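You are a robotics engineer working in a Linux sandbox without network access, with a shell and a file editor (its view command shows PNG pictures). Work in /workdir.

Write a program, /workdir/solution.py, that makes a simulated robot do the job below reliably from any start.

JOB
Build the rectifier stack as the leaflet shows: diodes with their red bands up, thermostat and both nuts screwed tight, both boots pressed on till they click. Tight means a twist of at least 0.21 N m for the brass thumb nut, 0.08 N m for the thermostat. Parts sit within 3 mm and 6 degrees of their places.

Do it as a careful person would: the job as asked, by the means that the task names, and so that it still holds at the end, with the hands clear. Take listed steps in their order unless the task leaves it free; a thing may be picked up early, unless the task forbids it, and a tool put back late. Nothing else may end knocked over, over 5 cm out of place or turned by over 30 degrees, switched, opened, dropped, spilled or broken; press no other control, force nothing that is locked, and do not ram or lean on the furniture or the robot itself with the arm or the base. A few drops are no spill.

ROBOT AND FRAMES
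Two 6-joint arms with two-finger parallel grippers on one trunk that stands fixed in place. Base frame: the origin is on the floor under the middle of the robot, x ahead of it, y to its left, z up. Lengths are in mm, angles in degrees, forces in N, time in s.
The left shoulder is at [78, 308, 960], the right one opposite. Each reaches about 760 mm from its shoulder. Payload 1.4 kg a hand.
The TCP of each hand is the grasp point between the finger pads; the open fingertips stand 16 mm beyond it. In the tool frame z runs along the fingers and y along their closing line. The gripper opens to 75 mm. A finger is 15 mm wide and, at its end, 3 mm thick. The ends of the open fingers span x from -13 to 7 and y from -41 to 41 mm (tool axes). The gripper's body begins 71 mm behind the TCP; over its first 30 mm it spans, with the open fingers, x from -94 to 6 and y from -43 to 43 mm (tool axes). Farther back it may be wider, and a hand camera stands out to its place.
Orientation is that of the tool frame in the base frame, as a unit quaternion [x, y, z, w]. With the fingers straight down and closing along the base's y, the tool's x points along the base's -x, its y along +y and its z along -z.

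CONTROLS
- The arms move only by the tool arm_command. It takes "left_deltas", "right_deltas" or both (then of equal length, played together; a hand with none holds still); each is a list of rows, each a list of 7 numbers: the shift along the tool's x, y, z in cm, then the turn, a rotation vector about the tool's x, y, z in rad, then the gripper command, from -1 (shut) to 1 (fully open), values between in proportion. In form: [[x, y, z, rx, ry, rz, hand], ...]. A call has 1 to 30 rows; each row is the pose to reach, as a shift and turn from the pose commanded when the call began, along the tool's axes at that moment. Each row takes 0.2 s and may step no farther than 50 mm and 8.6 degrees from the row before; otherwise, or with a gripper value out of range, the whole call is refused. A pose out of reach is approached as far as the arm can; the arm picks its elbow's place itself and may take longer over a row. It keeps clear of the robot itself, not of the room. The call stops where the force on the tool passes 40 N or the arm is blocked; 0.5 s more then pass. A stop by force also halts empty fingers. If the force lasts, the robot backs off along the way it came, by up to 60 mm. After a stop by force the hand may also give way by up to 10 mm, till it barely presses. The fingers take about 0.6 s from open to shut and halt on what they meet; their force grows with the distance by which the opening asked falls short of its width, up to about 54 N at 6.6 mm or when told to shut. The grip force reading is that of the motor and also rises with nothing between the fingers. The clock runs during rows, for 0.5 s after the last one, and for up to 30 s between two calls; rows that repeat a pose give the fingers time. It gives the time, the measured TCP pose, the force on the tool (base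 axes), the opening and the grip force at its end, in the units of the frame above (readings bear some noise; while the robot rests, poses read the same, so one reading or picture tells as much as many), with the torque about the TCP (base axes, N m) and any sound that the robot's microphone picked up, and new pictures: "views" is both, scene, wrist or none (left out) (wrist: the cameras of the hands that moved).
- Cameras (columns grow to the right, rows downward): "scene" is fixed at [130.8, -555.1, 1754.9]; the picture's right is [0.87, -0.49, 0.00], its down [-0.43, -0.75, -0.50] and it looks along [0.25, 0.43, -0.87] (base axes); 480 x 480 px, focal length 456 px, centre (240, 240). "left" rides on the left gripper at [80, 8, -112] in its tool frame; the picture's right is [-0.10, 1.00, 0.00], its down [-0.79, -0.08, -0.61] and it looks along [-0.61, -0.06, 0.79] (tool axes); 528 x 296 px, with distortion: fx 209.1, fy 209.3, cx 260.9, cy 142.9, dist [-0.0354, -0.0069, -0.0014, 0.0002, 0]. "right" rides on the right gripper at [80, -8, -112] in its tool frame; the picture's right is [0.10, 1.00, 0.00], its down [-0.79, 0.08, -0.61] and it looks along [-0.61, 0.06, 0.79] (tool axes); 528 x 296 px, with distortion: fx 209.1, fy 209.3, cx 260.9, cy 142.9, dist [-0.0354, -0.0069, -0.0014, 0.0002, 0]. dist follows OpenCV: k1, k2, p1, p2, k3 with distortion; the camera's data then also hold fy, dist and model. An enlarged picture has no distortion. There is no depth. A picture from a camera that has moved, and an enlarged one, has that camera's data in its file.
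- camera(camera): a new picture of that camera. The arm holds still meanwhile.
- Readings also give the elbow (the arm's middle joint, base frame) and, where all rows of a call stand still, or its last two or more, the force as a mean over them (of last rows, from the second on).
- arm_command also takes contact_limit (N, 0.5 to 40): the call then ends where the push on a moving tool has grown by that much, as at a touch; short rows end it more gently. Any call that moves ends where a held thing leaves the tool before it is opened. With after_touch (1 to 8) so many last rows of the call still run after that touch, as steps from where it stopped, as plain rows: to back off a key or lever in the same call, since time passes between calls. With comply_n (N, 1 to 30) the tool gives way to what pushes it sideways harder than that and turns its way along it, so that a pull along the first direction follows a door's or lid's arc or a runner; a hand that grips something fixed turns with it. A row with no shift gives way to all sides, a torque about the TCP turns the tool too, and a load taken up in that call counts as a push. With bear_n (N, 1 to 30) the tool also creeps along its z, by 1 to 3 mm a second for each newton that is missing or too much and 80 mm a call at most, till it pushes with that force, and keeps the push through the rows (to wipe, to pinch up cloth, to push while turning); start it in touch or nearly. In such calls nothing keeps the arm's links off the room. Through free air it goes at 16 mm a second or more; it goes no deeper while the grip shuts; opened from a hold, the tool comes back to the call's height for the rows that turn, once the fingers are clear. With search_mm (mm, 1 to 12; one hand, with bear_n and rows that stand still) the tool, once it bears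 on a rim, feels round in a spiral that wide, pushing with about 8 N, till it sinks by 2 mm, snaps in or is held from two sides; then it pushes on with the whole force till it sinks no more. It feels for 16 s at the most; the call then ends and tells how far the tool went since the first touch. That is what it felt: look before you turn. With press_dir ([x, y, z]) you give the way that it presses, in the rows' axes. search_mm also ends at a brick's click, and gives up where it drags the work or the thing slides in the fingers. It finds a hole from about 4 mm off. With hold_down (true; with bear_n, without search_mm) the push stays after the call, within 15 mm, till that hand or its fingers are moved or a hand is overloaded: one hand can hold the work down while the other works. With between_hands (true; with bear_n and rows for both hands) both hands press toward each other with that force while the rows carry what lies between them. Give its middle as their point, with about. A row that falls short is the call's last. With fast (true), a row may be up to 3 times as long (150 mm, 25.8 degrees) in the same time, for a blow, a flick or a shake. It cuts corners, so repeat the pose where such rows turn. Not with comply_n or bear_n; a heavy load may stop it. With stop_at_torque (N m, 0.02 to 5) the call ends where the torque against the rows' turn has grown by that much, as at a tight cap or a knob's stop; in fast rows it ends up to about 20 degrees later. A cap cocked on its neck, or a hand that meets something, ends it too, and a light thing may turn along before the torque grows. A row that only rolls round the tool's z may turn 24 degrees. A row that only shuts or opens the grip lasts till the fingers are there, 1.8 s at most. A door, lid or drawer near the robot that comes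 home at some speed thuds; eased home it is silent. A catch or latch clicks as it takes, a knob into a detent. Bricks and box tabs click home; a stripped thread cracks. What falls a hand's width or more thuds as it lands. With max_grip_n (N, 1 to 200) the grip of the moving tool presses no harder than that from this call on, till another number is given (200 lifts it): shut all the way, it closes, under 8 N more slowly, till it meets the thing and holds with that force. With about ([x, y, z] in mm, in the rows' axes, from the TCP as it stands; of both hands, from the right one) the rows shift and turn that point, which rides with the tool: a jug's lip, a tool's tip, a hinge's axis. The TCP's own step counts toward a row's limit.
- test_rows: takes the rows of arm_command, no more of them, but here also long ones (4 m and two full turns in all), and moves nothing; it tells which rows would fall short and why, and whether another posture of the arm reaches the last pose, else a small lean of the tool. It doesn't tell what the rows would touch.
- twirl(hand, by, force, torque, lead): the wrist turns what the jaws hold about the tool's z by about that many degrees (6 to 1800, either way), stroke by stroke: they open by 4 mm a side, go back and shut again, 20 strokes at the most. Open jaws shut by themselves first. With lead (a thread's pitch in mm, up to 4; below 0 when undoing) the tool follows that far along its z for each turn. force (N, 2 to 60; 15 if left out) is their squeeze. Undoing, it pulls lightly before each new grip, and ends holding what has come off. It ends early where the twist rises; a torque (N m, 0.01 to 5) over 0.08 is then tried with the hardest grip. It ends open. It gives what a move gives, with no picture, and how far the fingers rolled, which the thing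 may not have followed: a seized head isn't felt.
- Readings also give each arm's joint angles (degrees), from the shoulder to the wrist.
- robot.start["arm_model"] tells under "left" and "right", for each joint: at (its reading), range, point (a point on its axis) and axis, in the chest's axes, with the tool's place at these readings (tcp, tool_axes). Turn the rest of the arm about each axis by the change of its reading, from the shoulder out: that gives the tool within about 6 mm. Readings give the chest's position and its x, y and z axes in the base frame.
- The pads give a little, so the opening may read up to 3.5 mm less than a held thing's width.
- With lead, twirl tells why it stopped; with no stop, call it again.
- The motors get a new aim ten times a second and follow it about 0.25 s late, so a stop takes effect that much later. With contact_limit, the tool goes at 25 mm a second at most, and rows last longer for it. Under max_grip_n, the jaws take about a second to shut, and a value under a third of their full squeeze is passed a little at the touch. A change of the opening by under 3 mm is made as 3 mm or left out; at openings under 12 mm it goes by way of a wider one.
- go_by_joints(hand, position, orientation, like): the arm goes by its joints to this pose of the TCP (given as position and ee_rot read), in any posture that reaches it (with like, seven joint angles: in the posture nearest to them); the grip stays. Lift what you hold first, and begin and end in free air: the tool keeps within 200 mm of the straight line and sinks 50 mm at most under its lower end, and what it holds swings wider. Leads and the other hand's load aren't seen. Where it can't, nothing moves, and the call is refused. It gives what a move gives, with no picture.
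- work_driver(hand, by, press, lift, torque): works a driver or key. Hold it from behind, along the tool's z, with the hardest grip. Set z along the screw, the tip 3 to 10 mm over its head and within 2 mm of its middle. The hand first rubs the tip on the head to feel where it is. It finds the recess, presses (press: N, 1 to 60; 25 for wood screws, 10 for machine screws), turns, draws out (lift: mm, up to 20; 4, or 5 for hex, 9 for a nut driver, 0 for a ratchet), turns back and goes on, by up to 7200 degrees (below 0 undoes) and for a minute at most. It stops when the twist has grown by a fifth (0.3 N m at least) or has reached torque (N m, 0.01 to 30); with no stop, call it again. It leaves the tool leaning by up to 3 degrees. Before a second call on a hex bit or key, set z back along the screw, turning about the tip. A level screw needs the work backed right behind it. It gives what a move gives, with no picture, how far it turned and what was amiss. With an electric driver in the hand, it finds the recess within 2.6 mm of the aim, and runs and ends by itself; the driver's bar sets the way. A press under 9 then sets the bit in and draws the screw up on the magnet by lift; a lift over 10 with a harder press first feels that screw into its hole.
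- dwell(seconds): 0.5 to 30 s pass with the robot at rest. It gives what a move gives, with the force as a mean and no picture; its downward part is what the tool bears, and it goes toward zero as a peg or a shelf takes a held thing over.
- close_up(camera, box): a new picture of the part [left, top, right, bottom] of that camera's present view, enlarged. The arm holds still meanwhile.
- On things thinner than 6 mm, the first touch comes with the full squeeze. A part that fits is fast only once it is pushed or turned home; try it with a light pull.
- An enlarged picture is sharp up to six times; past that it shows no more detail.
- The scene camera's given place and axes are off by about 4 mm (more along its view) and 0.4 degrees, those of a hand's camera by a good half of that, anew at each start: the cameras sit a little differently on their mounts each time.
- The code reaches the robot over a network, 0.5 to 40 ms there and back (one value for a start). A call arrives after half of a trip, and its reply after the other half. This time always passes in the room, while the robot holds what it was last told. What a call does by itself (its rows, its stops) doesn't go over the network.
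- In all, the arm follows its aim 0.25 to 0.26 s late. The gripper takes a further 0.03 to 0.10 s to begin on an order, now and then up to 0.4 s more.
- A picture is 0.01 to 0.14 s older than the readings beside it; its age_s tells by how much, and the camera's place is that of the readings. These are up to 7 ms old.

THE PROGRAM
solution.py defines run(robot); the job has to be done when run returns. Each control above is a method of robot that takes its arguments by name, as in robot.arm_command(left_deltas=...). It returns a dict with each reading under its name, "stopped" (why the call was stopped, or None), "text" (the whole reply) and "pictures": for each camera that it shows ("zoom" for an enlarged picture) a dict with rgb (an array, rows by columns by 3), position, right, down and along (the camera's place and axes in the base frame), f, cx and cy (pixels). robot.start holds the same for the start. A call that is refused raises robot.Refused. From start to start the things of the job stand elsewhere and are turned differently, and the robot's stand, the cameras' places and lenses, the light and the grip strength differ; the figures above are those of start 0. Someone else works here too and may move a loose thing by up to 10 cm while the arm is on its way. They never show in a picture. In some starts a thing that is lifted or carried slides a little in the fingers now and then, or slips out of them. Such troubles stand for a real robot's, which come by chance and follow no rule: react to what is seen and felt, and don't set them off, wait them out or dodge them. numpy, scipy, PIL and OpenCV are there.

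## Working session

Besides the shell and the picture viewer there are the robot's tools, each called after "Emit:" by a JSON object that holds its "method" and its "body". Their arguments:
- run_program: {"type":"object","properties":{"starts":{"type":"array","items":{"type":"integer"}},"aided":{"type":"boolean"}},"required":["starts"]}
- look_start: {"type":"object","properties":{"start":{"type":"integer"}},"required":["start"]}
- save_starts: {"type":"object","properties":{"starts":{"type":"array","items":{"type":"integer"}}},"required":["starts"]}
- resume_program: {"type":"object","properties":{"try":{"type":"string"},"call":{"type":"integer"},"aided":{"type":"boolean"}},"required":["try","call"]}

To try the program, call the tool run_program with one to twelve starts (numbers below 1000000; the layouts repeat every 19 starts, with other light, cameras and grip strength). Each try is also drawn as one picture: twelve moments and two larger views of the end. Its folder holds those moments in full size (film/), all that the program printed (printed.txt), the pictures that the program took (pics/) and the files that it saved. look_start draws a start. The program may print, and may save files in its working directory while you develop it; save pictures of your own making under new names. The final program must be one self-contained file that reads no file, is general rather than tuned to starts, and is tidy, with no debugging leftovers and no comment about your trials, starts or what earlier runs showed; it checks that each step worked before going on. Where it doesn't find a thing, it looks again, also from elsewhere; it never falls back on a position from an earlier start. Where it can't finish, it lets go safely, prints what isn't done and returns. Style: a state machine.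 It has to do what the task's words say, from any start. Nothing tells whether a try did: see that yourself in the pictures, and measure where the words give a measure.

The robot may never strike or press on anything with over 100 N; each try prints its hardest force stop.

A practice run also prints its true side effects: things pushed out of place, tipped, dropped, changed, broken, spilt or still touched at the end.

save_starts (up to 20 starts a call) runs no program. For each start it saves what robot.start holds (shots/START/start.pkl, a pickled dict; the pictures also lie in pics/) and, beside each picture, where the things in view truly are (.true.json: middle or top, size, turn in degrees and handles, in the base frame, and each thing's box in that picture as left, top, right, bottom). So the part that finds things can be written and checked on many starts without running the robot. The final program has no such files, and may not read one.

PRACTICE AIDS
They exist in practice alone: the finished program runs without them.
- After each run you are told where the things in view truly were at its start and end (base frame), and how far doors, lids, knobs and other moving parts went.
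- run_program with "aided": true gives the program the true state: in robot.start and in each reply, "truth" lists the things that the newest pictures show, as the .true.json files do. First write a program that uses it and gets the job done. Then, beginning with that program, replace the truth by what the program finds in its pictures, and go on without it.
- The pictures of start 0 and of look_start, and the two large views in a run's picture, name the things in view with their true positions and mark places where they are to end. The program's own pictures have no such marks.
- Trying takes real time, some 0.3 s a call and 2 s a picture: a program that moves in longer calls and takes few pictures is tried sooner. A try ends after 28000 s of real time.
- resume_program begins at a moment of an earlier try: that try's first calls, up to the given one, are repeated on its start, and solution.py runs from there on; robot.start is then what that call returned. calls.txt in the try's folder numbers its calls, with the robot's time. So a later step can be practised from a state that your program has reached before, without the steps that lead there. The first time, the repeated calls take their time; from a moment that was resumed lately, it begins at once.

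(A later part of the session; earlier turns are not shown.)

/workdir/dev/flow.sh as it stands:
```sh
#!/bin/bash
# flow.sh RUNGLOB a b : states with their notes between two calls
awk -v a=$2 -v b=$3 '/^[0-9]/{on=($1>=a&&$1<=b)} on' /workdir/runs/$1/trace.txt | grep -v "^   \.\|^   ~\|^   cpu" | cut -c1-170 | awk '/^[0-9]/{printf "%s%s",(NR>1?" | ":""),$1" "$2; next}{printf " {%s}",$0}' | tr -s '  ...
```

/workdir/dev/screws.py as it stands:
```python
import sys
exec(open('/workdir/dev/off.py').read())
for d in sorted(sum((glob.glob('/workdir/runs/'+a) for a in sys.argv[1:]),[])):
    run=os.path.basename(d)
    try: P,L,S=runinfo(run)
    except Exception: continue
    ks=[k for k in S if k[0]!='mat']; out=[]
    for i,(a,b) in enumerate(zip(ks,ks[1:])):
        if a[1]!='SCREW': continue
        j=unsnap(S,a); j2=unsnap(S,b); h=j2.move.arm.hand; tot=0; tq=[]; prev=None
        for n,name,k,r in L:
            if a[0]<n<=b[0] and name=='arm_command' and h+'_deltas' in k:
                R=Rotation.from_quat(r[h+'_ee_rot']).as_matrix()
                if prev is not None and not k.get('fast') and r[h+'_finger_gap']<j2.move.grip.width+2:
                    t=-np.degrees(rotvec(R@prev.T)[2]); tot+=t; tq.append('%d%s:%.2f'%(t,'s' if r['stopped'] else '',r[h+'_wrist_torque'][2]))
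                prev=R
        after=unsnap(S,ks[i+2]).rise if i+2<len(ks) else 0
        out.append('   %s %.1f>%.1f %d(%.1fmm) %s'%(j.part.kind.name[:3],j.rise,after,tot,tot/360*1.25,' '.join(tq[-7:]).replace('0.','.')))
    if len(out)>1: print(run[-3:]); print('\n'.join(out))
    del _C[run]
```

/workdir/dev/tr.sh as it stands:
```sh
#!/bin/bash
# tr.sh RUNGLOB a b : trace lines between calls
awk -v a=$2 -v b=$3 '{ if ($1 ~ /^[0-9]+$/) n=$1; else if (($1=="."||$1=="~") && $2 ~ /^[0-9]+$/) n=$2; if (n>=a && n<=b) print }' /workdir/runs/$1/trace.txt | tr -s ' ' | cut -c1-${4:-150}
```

```bash
cd /workdir/dev; python3 screws.py '042_*'; ./sum.sh '042*' | cut -c1-600; sed -n 420,820p job.py
```

```text
133
   the 2.5>-0.9 1108(3.8mm) 149:.07 149:.01 149:.02 38s:-.16 11:.27 1s:-.09 11:.33
   nut 7.4>0.1 2064(7.2mm) 149:.09 149:.04 149:.06 149:.06 149:.11 149:.06 122:.04
   nut 7.2>-0.5 2290(8.0mm) 148:.18 16s:-.06 11:.30 3s:-.10 11:.17 2s:-.21 10:.42
   nut 0.0>-1.2 142(0.5mm) 98s:-.08 11:.32 4s:-.16 11:.27 5s:-.18 10:.38
138
   the 2.4>-0.3 1100(3.8mm) 149:.03 149:.09 149:.06 28s:-.16 11:.29 1s:-.13 11:.28
   nut 4.7>0.8 2064(7.2mm) 149:.08 149:.07 149:.05 149:.04 149:.07 149:.07 123:.06
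   nut 7.3>-0.2 2297(8.0mm) 148:.29 17s:-.08 11:.31 4s:-.21 10:.29 3s:-.12 10:.42
   nut 0.0>-0.4 146(0.5mm) 94s:-.09 11:.20 14s:-.08 11:.30 3s:-.10 10:.34
146
   the 2.5>-0.4 1143(4.0mm) 12:.14 1s:-.10 12:.10 2s:-.11 12:.16 2s:-.14 12:.19
   nut 7.2>-0.9 2066(7.2mm) 149:.04 149:.07 149:.10 149:.05 149:.10 149:.10 123:.11
   nut 6.6>-0.6 2310(8.0mm) 11:.25 4s:-.07 11:.29 5s:-.14 10:.26 2s:-.13 10:.46
   nut 0.0>-0.6 164(0.6mm) 11:.31 7s:-.16 11:.29 5s:-.23 11:.31 4s:-.16 10:.40
158
   the 2.5>-0.3 1098(3.8mm) 149:.03 149:.05 149:.04 28s:-.10 11:.34 1s:-.11 11:.22
   nut 6.3>0.5 2066(7.2mm) 149:.09 149:.09 149:.07 149:.01 149:.12 149:.10 122:.06
   nut 7.1>-0.2 2280(7.9mm) 149:.07 149:.03 148:.24 16s:-.08 11:.23 3s:-.13 10:.32
   nut 0.0>-0.4 144(0.5mm) 97s:-.08 11:.28 7s:-.09 11:.29 4s:-.15 11:.35
== 042_start133
  308 thermostat: 97SURVE 97rel 113rel 128TOW 138rel 142SEARC 147rel 148follo:the force on the tool !stopped in row 15 (right hand): the force on the tool passed its limit 148RECOV 151SEARC 156rel 158SEARC 163SURVE 206dra 209SEARC 214rel 216SEARC 221dra 223SEARC 228dra 230SEARC 237RAKE 248rel
  396 lower bar: 354dra
  439 locator: 396rel
  500 diode: taps4
  533 upper bar: 508GRASx
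  595 upper heat sink: 538SEARC 543dra 556rel
  633 collar: 601GRASx 607SEARC taps2
  655 collar: taps2
  684 washer: 663GRASx taps2
  704 washer: taps2
  776 nut: 704rel
  894 blue boot: CHECK0.84 139 [-0.91 0.23 0.42] -3.7 0.31
  987 red boot: CHECK0.63 147 [3.9 2.7 1.3] -4.8 0.69 NOT CHECK0.73 155 [-0.50 -0.13 0.02] -3.8 0.28 taps12
   red boot: !stopped in row 15 (right hand): the force on the tool passed its limit
  END 990 cpu 312.1
== 042_start138
  157 thermostat: 96SURVE 96rel
  205 sleeve: taps2
  254 lower bar: 205rel
  411 upper heat sink: 366rel
  431 collar: taps2
  499 collar: !the pose is out of reach 455RECOV taps15
  522 washer: CHECK0.16 64 [-1.6 -0.48 0.37] 0.20 2.6 taps2
  542 washer: taps2
  595 nut: CHECK0.60 135 [-0.43 0.67 5.6] -4.3 0.65
  681 nut: CHECK0.63 131 [1.1 -3.7 0.83] 2.5 1.8 NOT
  727 blue boot: 681rel CHECK0.89 161 [0.53 0.49 1.4] -3.2 0.18
  774 red boot: 727rel CHECK0.89 132 [-0.72 -0.77 0.26] -3.2 0.69
   red boot: !the pose is out of reach
  END 777 cpu 204.0
== 042_start146
  199 thermostat: 97SURVE 97rel 112TOW 124rel
  289 lower bar: 247dra
  332 locator: 289rel
  445 upper bar: 382dra 399rel 401INSPx 401rel
  529 upper heat sink: 445dra 447INSPx 447dra 452GRASx 452dra 458SEARC 463dra 465INSPx 465dra 477dra 490rel
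  553 collar: taps2
  606 collar: 555RAKE 566rel 568INSPx 568rel taps2
  637 washer: 614GRASx taps2
  665 washer: 645GRASx taps2
  849 blue boot: CHECK0.88 131 [-0.64 -0.15 -0.39] -4.0 0.37
  879 red boot: CHECK0.88 152 [0.53 -0.01 1.0] -3.7 0.13
  END 882 cpu 287.2
== 042_start158
  230 thermostat: 95rel 111rel 127rel 144TOW 154TOW 164rel
  293 sleeve: 253rel
  335 lower bar: 293dra
  379 locator: 335rel
  560 upper heat sink: 456dra 469dra 482dra 495dra 508dra 521rel
  602 collar: 560rel taps2
  623 collar: taps2
  679 washer: !the washer is caught 649RECOV taps7
  725 washer: 689GRASx taps8
  799 nut: 725rel CHECK0.63 144 [-0.11 -0.05 7.7] -2.7 0.59 taps2
  932 blue boot: 883rel CHECK0.70 124 [3.6 3.8 1.3] -2.2 0.43 NOT CHECK0.83 154 [1.5 1.1 0.66] -3.2 0.08 taps2
  961 red boot: CHECK0.89 132 [-0.74 -0.12 0.20] -3.0 0.43
   red boot: !the washer is caught
  END 964 cpu 274.1
        return then

    def search(self):
        """Look round the place where the part was last, from three sides."""
        arm, part, scene = self.arm, self.part, self.scene
        if not self.again('search', 14):
            return self.give_up('the %s could not be made out' % part.kind.name)
        views, middle = [arm.picture()], part.middle
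        azimuth = np.degrees(np.arctan2(*(middle - arm_base(arm.hand))[1::-1])) * arm.side
        radius = reach(arm.hand, middle)
        arm.opening = 0
        for by in (-14, 14):
            self.travel(arm, polar_pose(arm.hand, np.clip(azimuth + by, -55, 70), np.clip(radius - 110, 240, 450), 930, 7))
            views.append(arm.picture(grow=4))
        scene.things.remove(part)
        known = list(scene.things)
        self.find(views, [part.kind], middle[:2] - 170, middle[:2] + 170)
        found = [thing for thing in scene.things if thing not in known]
        if not found:
            self.part = None
            return State.SURVEY
        self.part = min(found, key=lambda thing: np.linalg.norm(thing.middle - middle))
        if np.linalg.norm(self.part.middle - middle) > 10:
            self.banned = []
        return State.PLAN if self.sited else State.SITE_BASE

    def rake(self):
        """Draw the part nearer under a fingertip, which the wrist bears down."""
        arm, part, tool = self.arm, self.part, shifted(self.move.tool, self.seems * UP)
        shift = (self.move.target[:3, 3] - part.T[:3, 3]) * (1, 1, 0)
        pressing = [arm.model.nodded(shifted(tool, share * shift), 6) for share in np.linspace(0, 1, 5)]
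        if not arm.line(tool, 8) and not arm.line(pressing[0], 4):
            arm.run(arm.rows(pressing, 4))
            arm.line(shifted(tool, shift), 4)
            part.T = shifted(part.T, shift)
        self.let_go(arm, 0)
        self.banned = []
        return State.SEARCH

    def grasp(self):
        """Come down round the part, feeling for what it lies on where the fingertips go that low, and grip it."""
        arm, move, part, tool = self.arm, self.move, self.part, shifted(self.move.tool, self.seems * UP)
        tips = apply(inv(part.T) @ move.tool, PAD_END)[:, 2].min()
        arm.lags, feel = [], abs(tips) < 1 and not part.lying
        for height, step in ((5, 10),) + (((-1.5, 4), (-4, 2.5)) if feel else ((0, 4),)):
            if height > -2:
                arm.note_lag()
            missed = arm.line(arm.toward(shifted(tool, height * UP)), step)
            over = arm.tool[2, 3] - tool[2, 3]
            missed = missed or apart(arm.tool, shifted(tool, np.clip(over, min(height, 0), max(height, 0)) * UP))[0] > 4 + max(height, 0) / 2
            if missed or height < 0 and over > height + 1.5:
                break
        error = apply(inv(tool), arm.tool[:3, 3])
        if missed or not self.fits_grip(arm.grip(0, max_grip_n=30 if part.kind.radius else 200)):
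            self.banned.append(move.tool)
            self.let_go(arm, move.grip.opening)
            return State.PLAN if len(self.banned) % 2 else State.SEARCH
        arm.hold = shifted(inv(move.tool) @ part.T, -error * (1, 0, 1))
        if move.purpose == 'drag':
            return State.DRAG
        if arm.rise(30, 8) or not self.fits_grip(arm.gap):
            raise Trouble('the %s did not come up' % part.kind.name)
        return State.CARRY

    def fits_grip(self, gap):
        return -5 < gap - self.move.grip.width < 3.5 + self.move.grip.play

    def drag(self):
        arm, move, part = self.arm, self.move, self.part
        shift = (move.target[:3, 3] - part.T[:3, 3]) * (1, 1, 0)
        start = arm.tool
        arm.line(shifted(arm.aim, shift + (start[2, 3] - arm.aim[2, 3] + 0.5) * UP), 6)
        part.T = shifted(part.T, (arm.tool[:3, 3] - start[:3, 3]) * (1, 1, 0))
        self.let_go(arm, move.grip.opening)
        self.banned = []
        return State.SEARCH

    def carry(self):
        arm, move, part = self.arm, self.move, self.part
        self.look_in_hand(arm.picture(Thing(part.kind, arm.tool @ arm.hold).corners, margin=10))
        if move.purpose != 'build':
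            return State.SET_DOWN
        self.ledges, self.fastened = ledges(part.kind, self.place), False
        tool, cost = self.best_spin(self.goal, self.approach_rise())
        if np.isinf(cost):
            move.target = None
            return State.SET_DOWN
        self.travel(arm, shifted(tool, self.approach_rise() * UP))
        arm.lags = []
        arm.note_lag()
        self.tries['tap'] = 0
        return State.ALIGN

    def best_spin(self, target, lift, near=None):
        """Of the tool poses that have the held part at a target, the best or the nearest to another, and its cost."""
        arm, part = self.arm, self.part
        turns = pose(rot(np.radians(np.arange(360))[:, None] * UP)) if near is not None and part.kind.radius else spins(part.kind)
        tools = target @ turns @ inv(arm.hold)
        if near is not None:
            tools = min(tools, key=lambda T: apart(T, near)[1])[None]
        opening, balls = self.move.grip.opening, hand_balls(arm.hand, self.move.grip.opening)
        sinks = Thing(part.kind, target).corners[:, 2].min() - (apply_all(tools, balls[:, :3])[..., 2] - balls[:, 3]).min(1)
        rises = np.clip(sinks, 0, self.move.grip.sink + 4) + 1.5
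        costs = self.scene.hand_cost(arm, shifted(tools, np.outer(rises, UP)), opening, [part], lift, 20)
        return tools[costs.argmin()], costs.min()

    def release_height(self, tool):
        """How far above a tool pose the fingers keep off what is below them."""
        balls = hand_balls(self.arm.hand, self.move.grip.width + 4)
        heights = np.arange(0, 12, 0.5)
        pts = apply(tool, balls[:, :3]) + heights[:, None, None] * UP
        return heights[np.argmax(self.scene.clearance(pts, balls[:, 3], [self.part]).min(1) > -0.3)]

    def set_down(self):
        """Put the held part on the table: where the move has it go, else at any free place."""
        arm, move, part = self.arm, self.move, self.part
        tool, cost = (None, np.inf) if move.target is None else self.best_spin(move.target, 30)
        if np.isinf(cost):
            poses, prices = relay_poses(self.scene, part, [Thing(BASE, T) for T in self.tow_way])
            options = [(*self.best_spin(T, 30), price + np.linalg.norm(T[:2, 3] - (400, arm.tool[1, 3])) / 100)
                       for T, price in zip(poses, prices)]
            tool, cost, _ = min(options, key=lambda option: option[1] + option[2], default=(None, np.inf, 0))
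        if np.isinf(cost):
            raise Trouble('there is no room to put down the %s' % part.kind.name)
        target = tool @ arm.hold
        self.travel(arm, shifted(tool, 30 * UP))
        self.look_in_hand(arm.picture(Thing(part.kind, arm.tool @ arm.hold).corners, margin=10))
        tool = self.best_spin(target, 30, tool)[0]
        tool = shifted(tool, self.release_height(tool) * UP)
        arm.lags = []
        for height, step in ((5, 10), (-0.7, 2.5)):
            arm.note_lag()
            if arm.line(arm.toward(shifted(tool, height * UP)), step):
                break
        part.T = settled(part.kind, target)
        self.let_go(arm, move.grip.opening)
        self.banned = []
        if self.base_lost:
            return State.SURVEY
        if not self.look_at(arm, part):
            return State.SEARCH
        return State.PLAN if self.sited else State.SITE_BASE

    # ---- states: building it in

    def align(self):
        """Look at the held part and at what it goes on, and work out where the hand has it in its place."""
        arm, part, ledge = self.arm, self.part, self.ledges[0]
        if not self.fits_grip(arm.gap):
            raise Trouble('the %s slipped out' % part.kind.name)
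        part.T = arm.tool @ arm.hold
        entry = self.goal[:3, 3] + np.outer((ledge, max(ledge - 25, 0)), UP)
        view, goal = self.look_at_place(arm, np.r_[part.corners, entry])
        self.look_in_hand(view)
        self.seated = self.best_spin(goal, ledge, arm.tool)[0]
        distance, angle = apart(arm.tool, shifted(self.seated, self.height() * UP))
        if (distance > 6 or angle > 4) and self.again('align', 8):
            self.hover(ledge + 9)
            return State.ALIGN
        return State.INSERT

    def height(self):
        """How far the hand is above where it has the part in its place."""
        return self.arm.tool[2, 3] - self.seated[2, 3]

    def posed(self, height, aside=(0, 0), roll=0.0, yaw=0.0):
        """The tool pose with the held part at a height above its place: beside it, rolled about its length, turned."""
        hold = self.arm.hold
        return self.seated @ hold @ pose(rot_z(np.radians(yaw)) @ rot_x(-np.radians(roll)), (*aside, height)) @ inv(hold)

    def sink(self, tool, step):
        stopped = self.arm.line(self.arm.toward(tool), step)
        if stopped:
            raise Trouble(stopped)

    def hover(self, *place):
        """Take the held part to a pose in free air."""
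        tool = self.posed(*place)
        self.sink(tool, 6)
        distance, angle = apart(self.arm.tool, tool)
        if distance > 9 or angle > 4:
            raise Trouble('the %s is caught' % self.part.kind.name)
        self.arm.note_lag()

    def wiggle(self, ledge):
        """Work a long part over the sleeves: rolled, so that they meet the low sides of its holes first."""
        arm, k = self.arm, np.arange(60)
        way = max((1, -1), key=lambda way: min(arm.model.slack(self.posed(ledge + 4, roll=11 * way), arm.gap), 15))
        self.hover(ledge + 4, (0, 2.5 * way), 11 * way)
        sway = ramp(k, 59, 50)[:, None] * np.c_[3.5 * np.sin(0.487 * k), way * (5 * np.cos(0.785 * k) - 2), np.sin(0.338 * k)]
        heights, rolls = ledge + np.interp(k, (0, 44, 59), (1.8, -2.6, -7)), 11 * way * ramp(k, 56, 40)
        stopped = arm.run([arm.model.command(arm.toward(self.posed(height, (x, y), roll, yaw)))
                           for height, roll, (x, y, yaw) in zip(heights, rolls, sway)])
        if stopped:
            raise Trouble(stopped)

    def insert(self):
        """Try the part on the next ledge, each time a little elsewhere, till it goes past."""
        arm, part, ledge = self.arm, self.part, self.ledges[0]
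        depths = (5, 9) if part.kind in (COLLAR, WASHER) else (5,)
        sight = unit(SIGHT @ arm.hold[:3, :3] * (1, 1, 0))
        for _ in range(3 if part.kind.radius else 1):
            if not self.again('tap', 15 if part.kind.radius else 8):
                raise Trouble('the %s does not go on' % part.kind.name)
            count = max(self.tries['tap'] - 2, 0) * bool(part.kind.radius)
            aside = np.sqrt(count) * (0.65 * np.cos(2.4 * count) * sight + 0.4 * np.sin(2.4 * count) * np.cross(UP, sight))[:2]
            if part.kind.radius is None and len(self.ledges) == 1:
                self.wiggle(ledge)
            else:
                self.hover(ledge + 3, aside)
                for depth in depths:
                    self.sink(self.posed(ledge - depth, aside), 2)
                    if self.height() > ledge - depth + 2.5:
                        break
            height = self.height()
            if part.kind.radius is None and height < ledge - 2:
                goal = self.seated @ arm.hold
                self.look_in_hand(arm.picture(Thing(part.kind, arm.tool @ arm.hold).corners, margin=8))
                height = rise_of(part.kind, part.T, goal)
            if height < ledge - depths[-1] + 2.5:
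                self.ledges.pop(0)
                self.seated, self.tries['tap'] = self.posed(0, aside), 0
                if not self.ledges:
                    return State.LOWER
                break
        self.hover(self.ledges[0] + 7)
        return State.ALIGN

    def lower(self):
        """Take the part down till it rests or is held up, and let go of it."""
        arm, part = self.arm, self.part
        end = max(self.release_height(self.seated), LOOSE_RISE.get(part.kind, 0) - 0.5)
        start = self.height()
        for height in np.linspace(start, end, int(max(start - end, 0) / 9) + 2)[1:] if start > end else ():
            self.sink(self.posed(height), 4)
            if self.height() > height + 3:
                break
        entry = entry_rise(part.kind, self.place)
        if part.kind.radius and self.height() > max(entry - 10, end + 5) and self.again('held up', 3):
            self.ledges = [entry]
            self.hover(entry + 7)
            return State.ALIGN
        part.T, part.turned, self.rise = self.goal, 0.0, LOOSE_RISE.get(part.kind, 0)
        self.let_go(arm, self.move.grip.width + 9, max(entry - self.height(), 30))
        return State.VERIFY

    def look_at_seat(self, arm):
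        """Fit the part at its place; gives the fit, and how far above and beside the place it is."""
        part, loose = self.part, self.rise
        view, goal = self.look_at_place(arm, np.r_[part.corners, part.corners + 10 * UP])
        others = self.scene.others(part)
        fit = locate_part([view], part.kind, shifted(goal, loose * UP), (0.6, 0.6, 2, 1, 1, 0.4), None, others, 10, bred=2)
        if fit.merit < 0.6:
            rises = (0, 6) + tuple(ledges(part.kind, self.place))
            wide = max((locate_part([view], part.kind, shifted(goal, rise * UP), (1.5, 1.5, 5, 5, 5, 1), None, others, 30, bred=2)
                        for rise in rises), key=lambda f: f.merit)
            fit = wide if wide.merit > fit.merit + 0.1 else fit
        return fit, rise_of(part.kind, fit.T, goal), np.linalg.norm((fit.T - goal)[:2, 3])

    def verify(self):
        """See how the part sits at its place, and choose what it still needs."""
        arm, part = self.arm, self.part
        if not self.again('verify', 12):
            return self.give_up('the %s does not sit right' % part.kind.name)
        part.T, part.place, part.built = self.goal, self.place, False
        look = fit, rise, aside = self.look_at_seat(arm)
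        if fit.merit < 0.45 or rise > self.rise + 3 or aside > 3.5:
            arm.opening = FULL_GAP
            self.travel(arm, plan_look(self.scene, arm, part))
            fit, rise, aside = max(self.look_at_seat(arm), look, key=lambda look: look[0].merit * min(look[0].count, 60))
        if fit.merit < 0.3:
            return State.SEARCH
        if rise > LOOSE_RISE.get(part.kind, 0) + 3 or aside > 3.5:
            part.T, self.banned = settled(part.kind, fit.T), []
            return State.PLAN
        if self.fastened and rise > 3.5:
            self.fastened, part.turned = False, max(NUT_TRAVEL - rise, 0) * 360 / NUT_PITCH
        part.built, self.rise = True, rise
        if part.kind in LOOSE_RISE and not self.fastened:
            return State.SCREW if part.kind in TIGHT_NM else State.PRESS
        self.steps.pop(0)
        self.tries.clear()
        self.part = None
        return State.CHOOSE_PART

    def approach(self, arm, tool, grip):
        """Bring an empty hand over a pose at the part in its place; gives that pose as a fresh look has it."""
        if arm is None:
            raise Trouble('no hand gets at the %s' % self.part.kind.name)
        self.move, arm.opening = Move(arm, grip, tool, None, 'fasten', 0), grip.opening
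        before = self.goal
        self.travel(arm, shifted(tool, HOVER * UP))
        return shifted(tool, self.look_at_place(arm, self.part.corners)[1][:3, 3] - before[:3, 3])

    def screw(self):
        """Turn the part stroke by stroke till it holds the twist asked for.

        The first nut is only run down at first: tightened alone, it would tilt the stack.
        """
        part, kind = self.part, self.part.kind
        grip, tight = GRIPS[kind][0], TIGHT_NM[kind]
        arm, planned, half = plan_strokes(self.scene, self.arms, part, self.goal, grip.opening)
        centre = self.goal[:3, 3]
        tool = self.approach(arm, planned, grip)
        centre = centre + tool[:3, 3] - planned[:3, 3]

        def turn(first, last, step):
            angles = np.linspace(first, last, int(abs(last - first) / step) + 2)
            return [arm.model.command(shifted(turned(tool, centre, a), (1 + a / half / 2) * UP)) for a in angles]

        def angle():
            return np.degrees(rotvec(arm.aim[:3, :3] @ tool[:3, :3].T)[2])

        if arm.line(shifted(tool, UP), 8):
            raise Trouble('the hand met something on its way to the %s' % kind.name)
        for_now, stops = any(place is self.place for _, place in self.steps[1:]), 0
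        limit = (NUT_TRAVEL - 0.6) * 360 / NUT_PITCH if for_now else part.turned + 3600
        while part.turned < limit - 10 and stops < 40:
            back = [arm.commanded] + turn(angle(), half, 20)
            arm.play(back + back[-1:] * 4, [grip.width + 9] * (len(back) + 2) + [0, 0], fast=True, max_grip_n=SCREW_GRIP_N[kind])
            if not self.fits_grip(arm.gap):
                raise Trouble('the fingers missed the %s' % kind.name)
            end = max(half - (limit - part.turned), -half)
            stopped = arm.run(turn(half, end, 8)[1:], stop_at_torque=tight * min(0.7 + 0.08 * stops, 1.1))
            if stopped:
                arm.run(turn(angle(), angle() - 14, 4)[1:])
            part.turned += half - angle()
            stops += bool(stopped) or abs(arm.torque[2]) > tight
            if stops > 1 and abs(arm.torque[2]) > tight:
                break
        else:
            if not for_now:
                raise Trouble('the %s does not get tight' % kind.name)
        self.fastened, self.rise = True, 0.0
        self.let_go(arm, grip.width + 9, 30)
        return State.VERIFY

    def press(self):
        """Push the part down with the shut fingertips till it clicks."""
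        arm, tool = plan_press(self.scene, self.arms, self.part)
        tool = self.approach(arm, tool, FINGERTIP)
        for height in np.arange(3, -14, -2.5):
            stopped = arm.line(shifted(tool, height * UP), 8 if height == 3 else 2.5)
            self.fastened |= arm.heard('snap')
            if stopped or self.fastened or arm.tool[2, 3] - arm.aim[2, 3] > 9:
                break
        self.rise *= not self.fastened
        self.let_go(arm, 0, 45)
        return State.VERIFY

    # ---- states: trouble, and the end

    def give_up(self, reason):
        self.trouble = reason
        return State.FINISH

    def recover(self):
        """Get the hands free and clear, then find out where the part in work is."""
        if not self.again('recover', 8):
            return State.FINISH
        part = self.part
        for arm in self.arms:
            arm.model.least_elbow = EASY_ELBOW
            if arm.hold is not None:
                part.T = arm.tool @ arm.hold
                if self.fits_grip(arm.gap):
                    arm.line(shifted(arm.tool, 30 * UP), 6)
                    if self.move.purpose == 'build' and not self.base_lost and self.again('anew', 1):
                        return State.CARRY
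                    self.move.target, self.move.purpose = None, 'relay'
                    return State.SET_DOWN
                arm.hold = None
            if arm.tool[2, 3] < 900:
                self.let_go(arm, self.move.grip.opening if part and self.move else arm.gap + 10, 45)
        if part is None or self.move is None or self.base_lost:
            return State.SURVEY
        at_place = part.kind is self.steps[0][0] and np.linalg.norm(part.T[:2, 3] - self.goal[:2, 3]) < 12
        return State.VERIFY if at_place else State.SEARCH

    def finish(self):
        if self.steps:
            print('Stopped: %s.' % self.trouble)
            print('Not done: ' + ', '.join(kind.name for kind, _ in self.steps))
        else:
            print('The rectifier stack is built.')
        if self.move and self.arm.hold is not None:
            self.move.target = None
            self.step(State.SET_DOWN)
        for arm in self.arms:
            if arm.hold is not None:
                self.let_go(arm, FULL_GAP)
            self.park(arm)
        return State.DONE


def run(robot):
    Job(robot).run()
```

View /workdir/runs/042_start146/film.png

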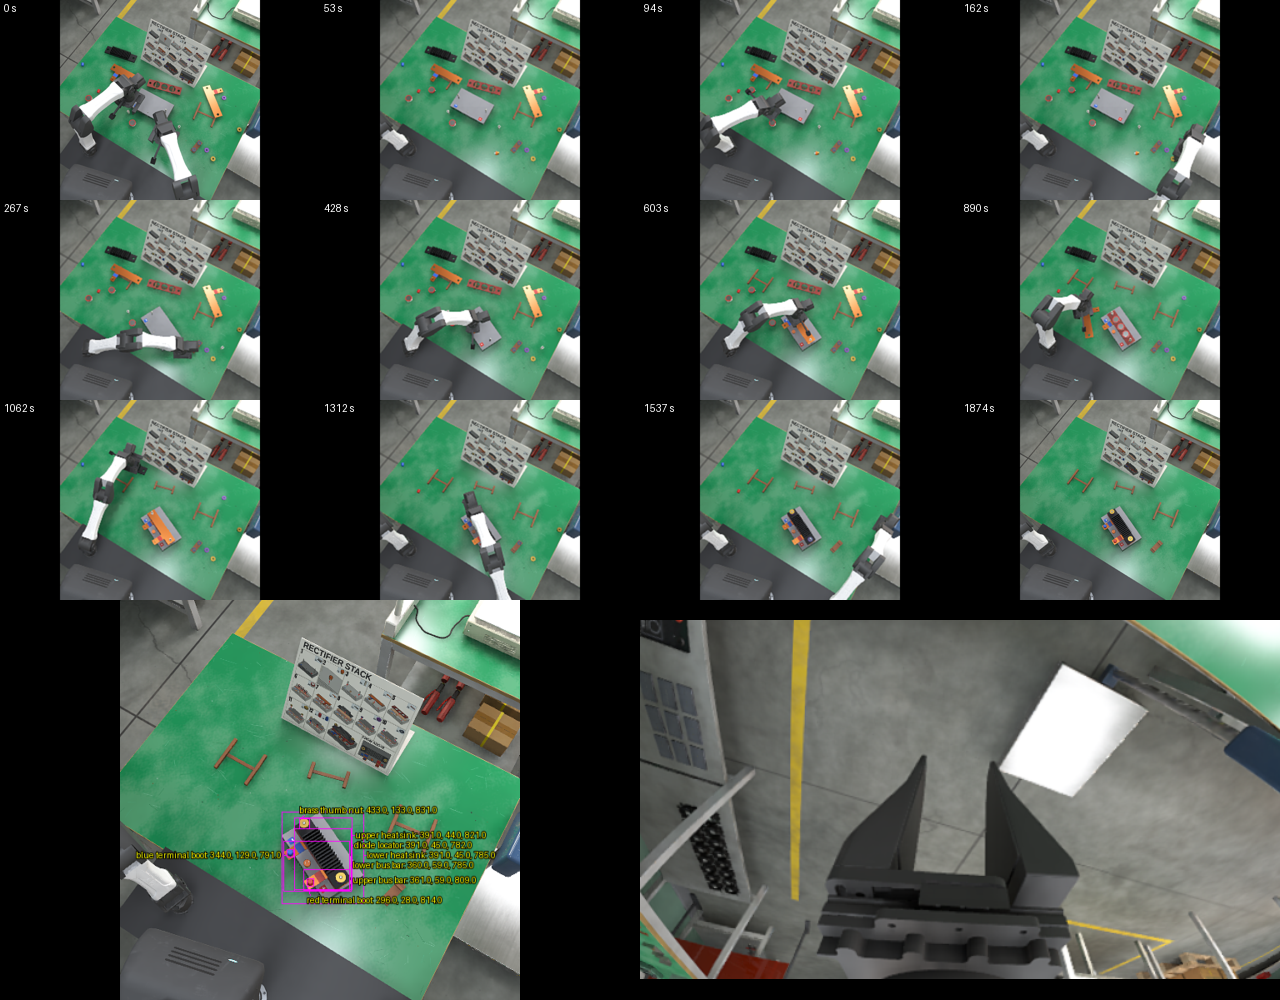

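```bash
cd /workdir/dev; ./flow.sh '042*133' 90 310 | cut -c1-220; ./tr.sh '042*133' 140 152 260
```

```text
97 SURVEY {found lowerh[506,60]0.00 locato[675,56]0.76 upperh[775,440]0.70 upperb[502,-244]0.68 lowerb[591,384]0.62 collar[354,17]0.86 nut[612,-474]0.83 diode[351,158]0.79 collar} | 97 SITE_BASE {base [506 60 730] -100.1
 ~ 142 look_at 0.54/0.62 n171 d [9.7 2.8 -2.3] r [1.2 -1.4 5.9]
 ~ 142 look_at 0.60/0.62 n171 d [9.8 2.9 -2.3] r [1.3 -1.4 5.9]
142 SEARCH thermostat
 at [716 -265 741] lying 0.47
147 PLAN thermostat
 move relay right lean 49 w 22 cost 22.1 from [716 -265 741] r 664 lying to [550 50 741]
 cpu 9.0
147 INSPECT thermostat
 . 148 r follow_route z 752.0 lag [-17.7 -0.93 -33.0] [1.4 5.2 0.30] F [1 -1 1] tq -0.04 gap 36.0 stopped in row 15 (right hand): the force on the tool passed its limit at 40 N (the readings are from after the stop); the commanded pose is now the measured one
 TROUBLE stopped in row 15 (right hand): the force on the tool passed its limit at 40 N (the readings are from after the stop); the commanded pose is now the measured one
148 RECOVER thermostat
 . 149 r grip z 753.7 lag [1.6 -0.30 1.8] [-0.20 -0.70 0.00] F [7 -2 0] tq -0.02 gap 36.0 
 . 150 r rise z 800.6 lag [1.6 -0.01 2.8] [-0.20 -0.70 0.00] F [-5 1 0] tq 0.02 gap 36.0 
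 . anchor 151 was [1.6 -0.01 2.8] now [0.10 0.00 0.20] 
151 SEARCH thermostat
 at [716 -263 741] lying 0.46
```

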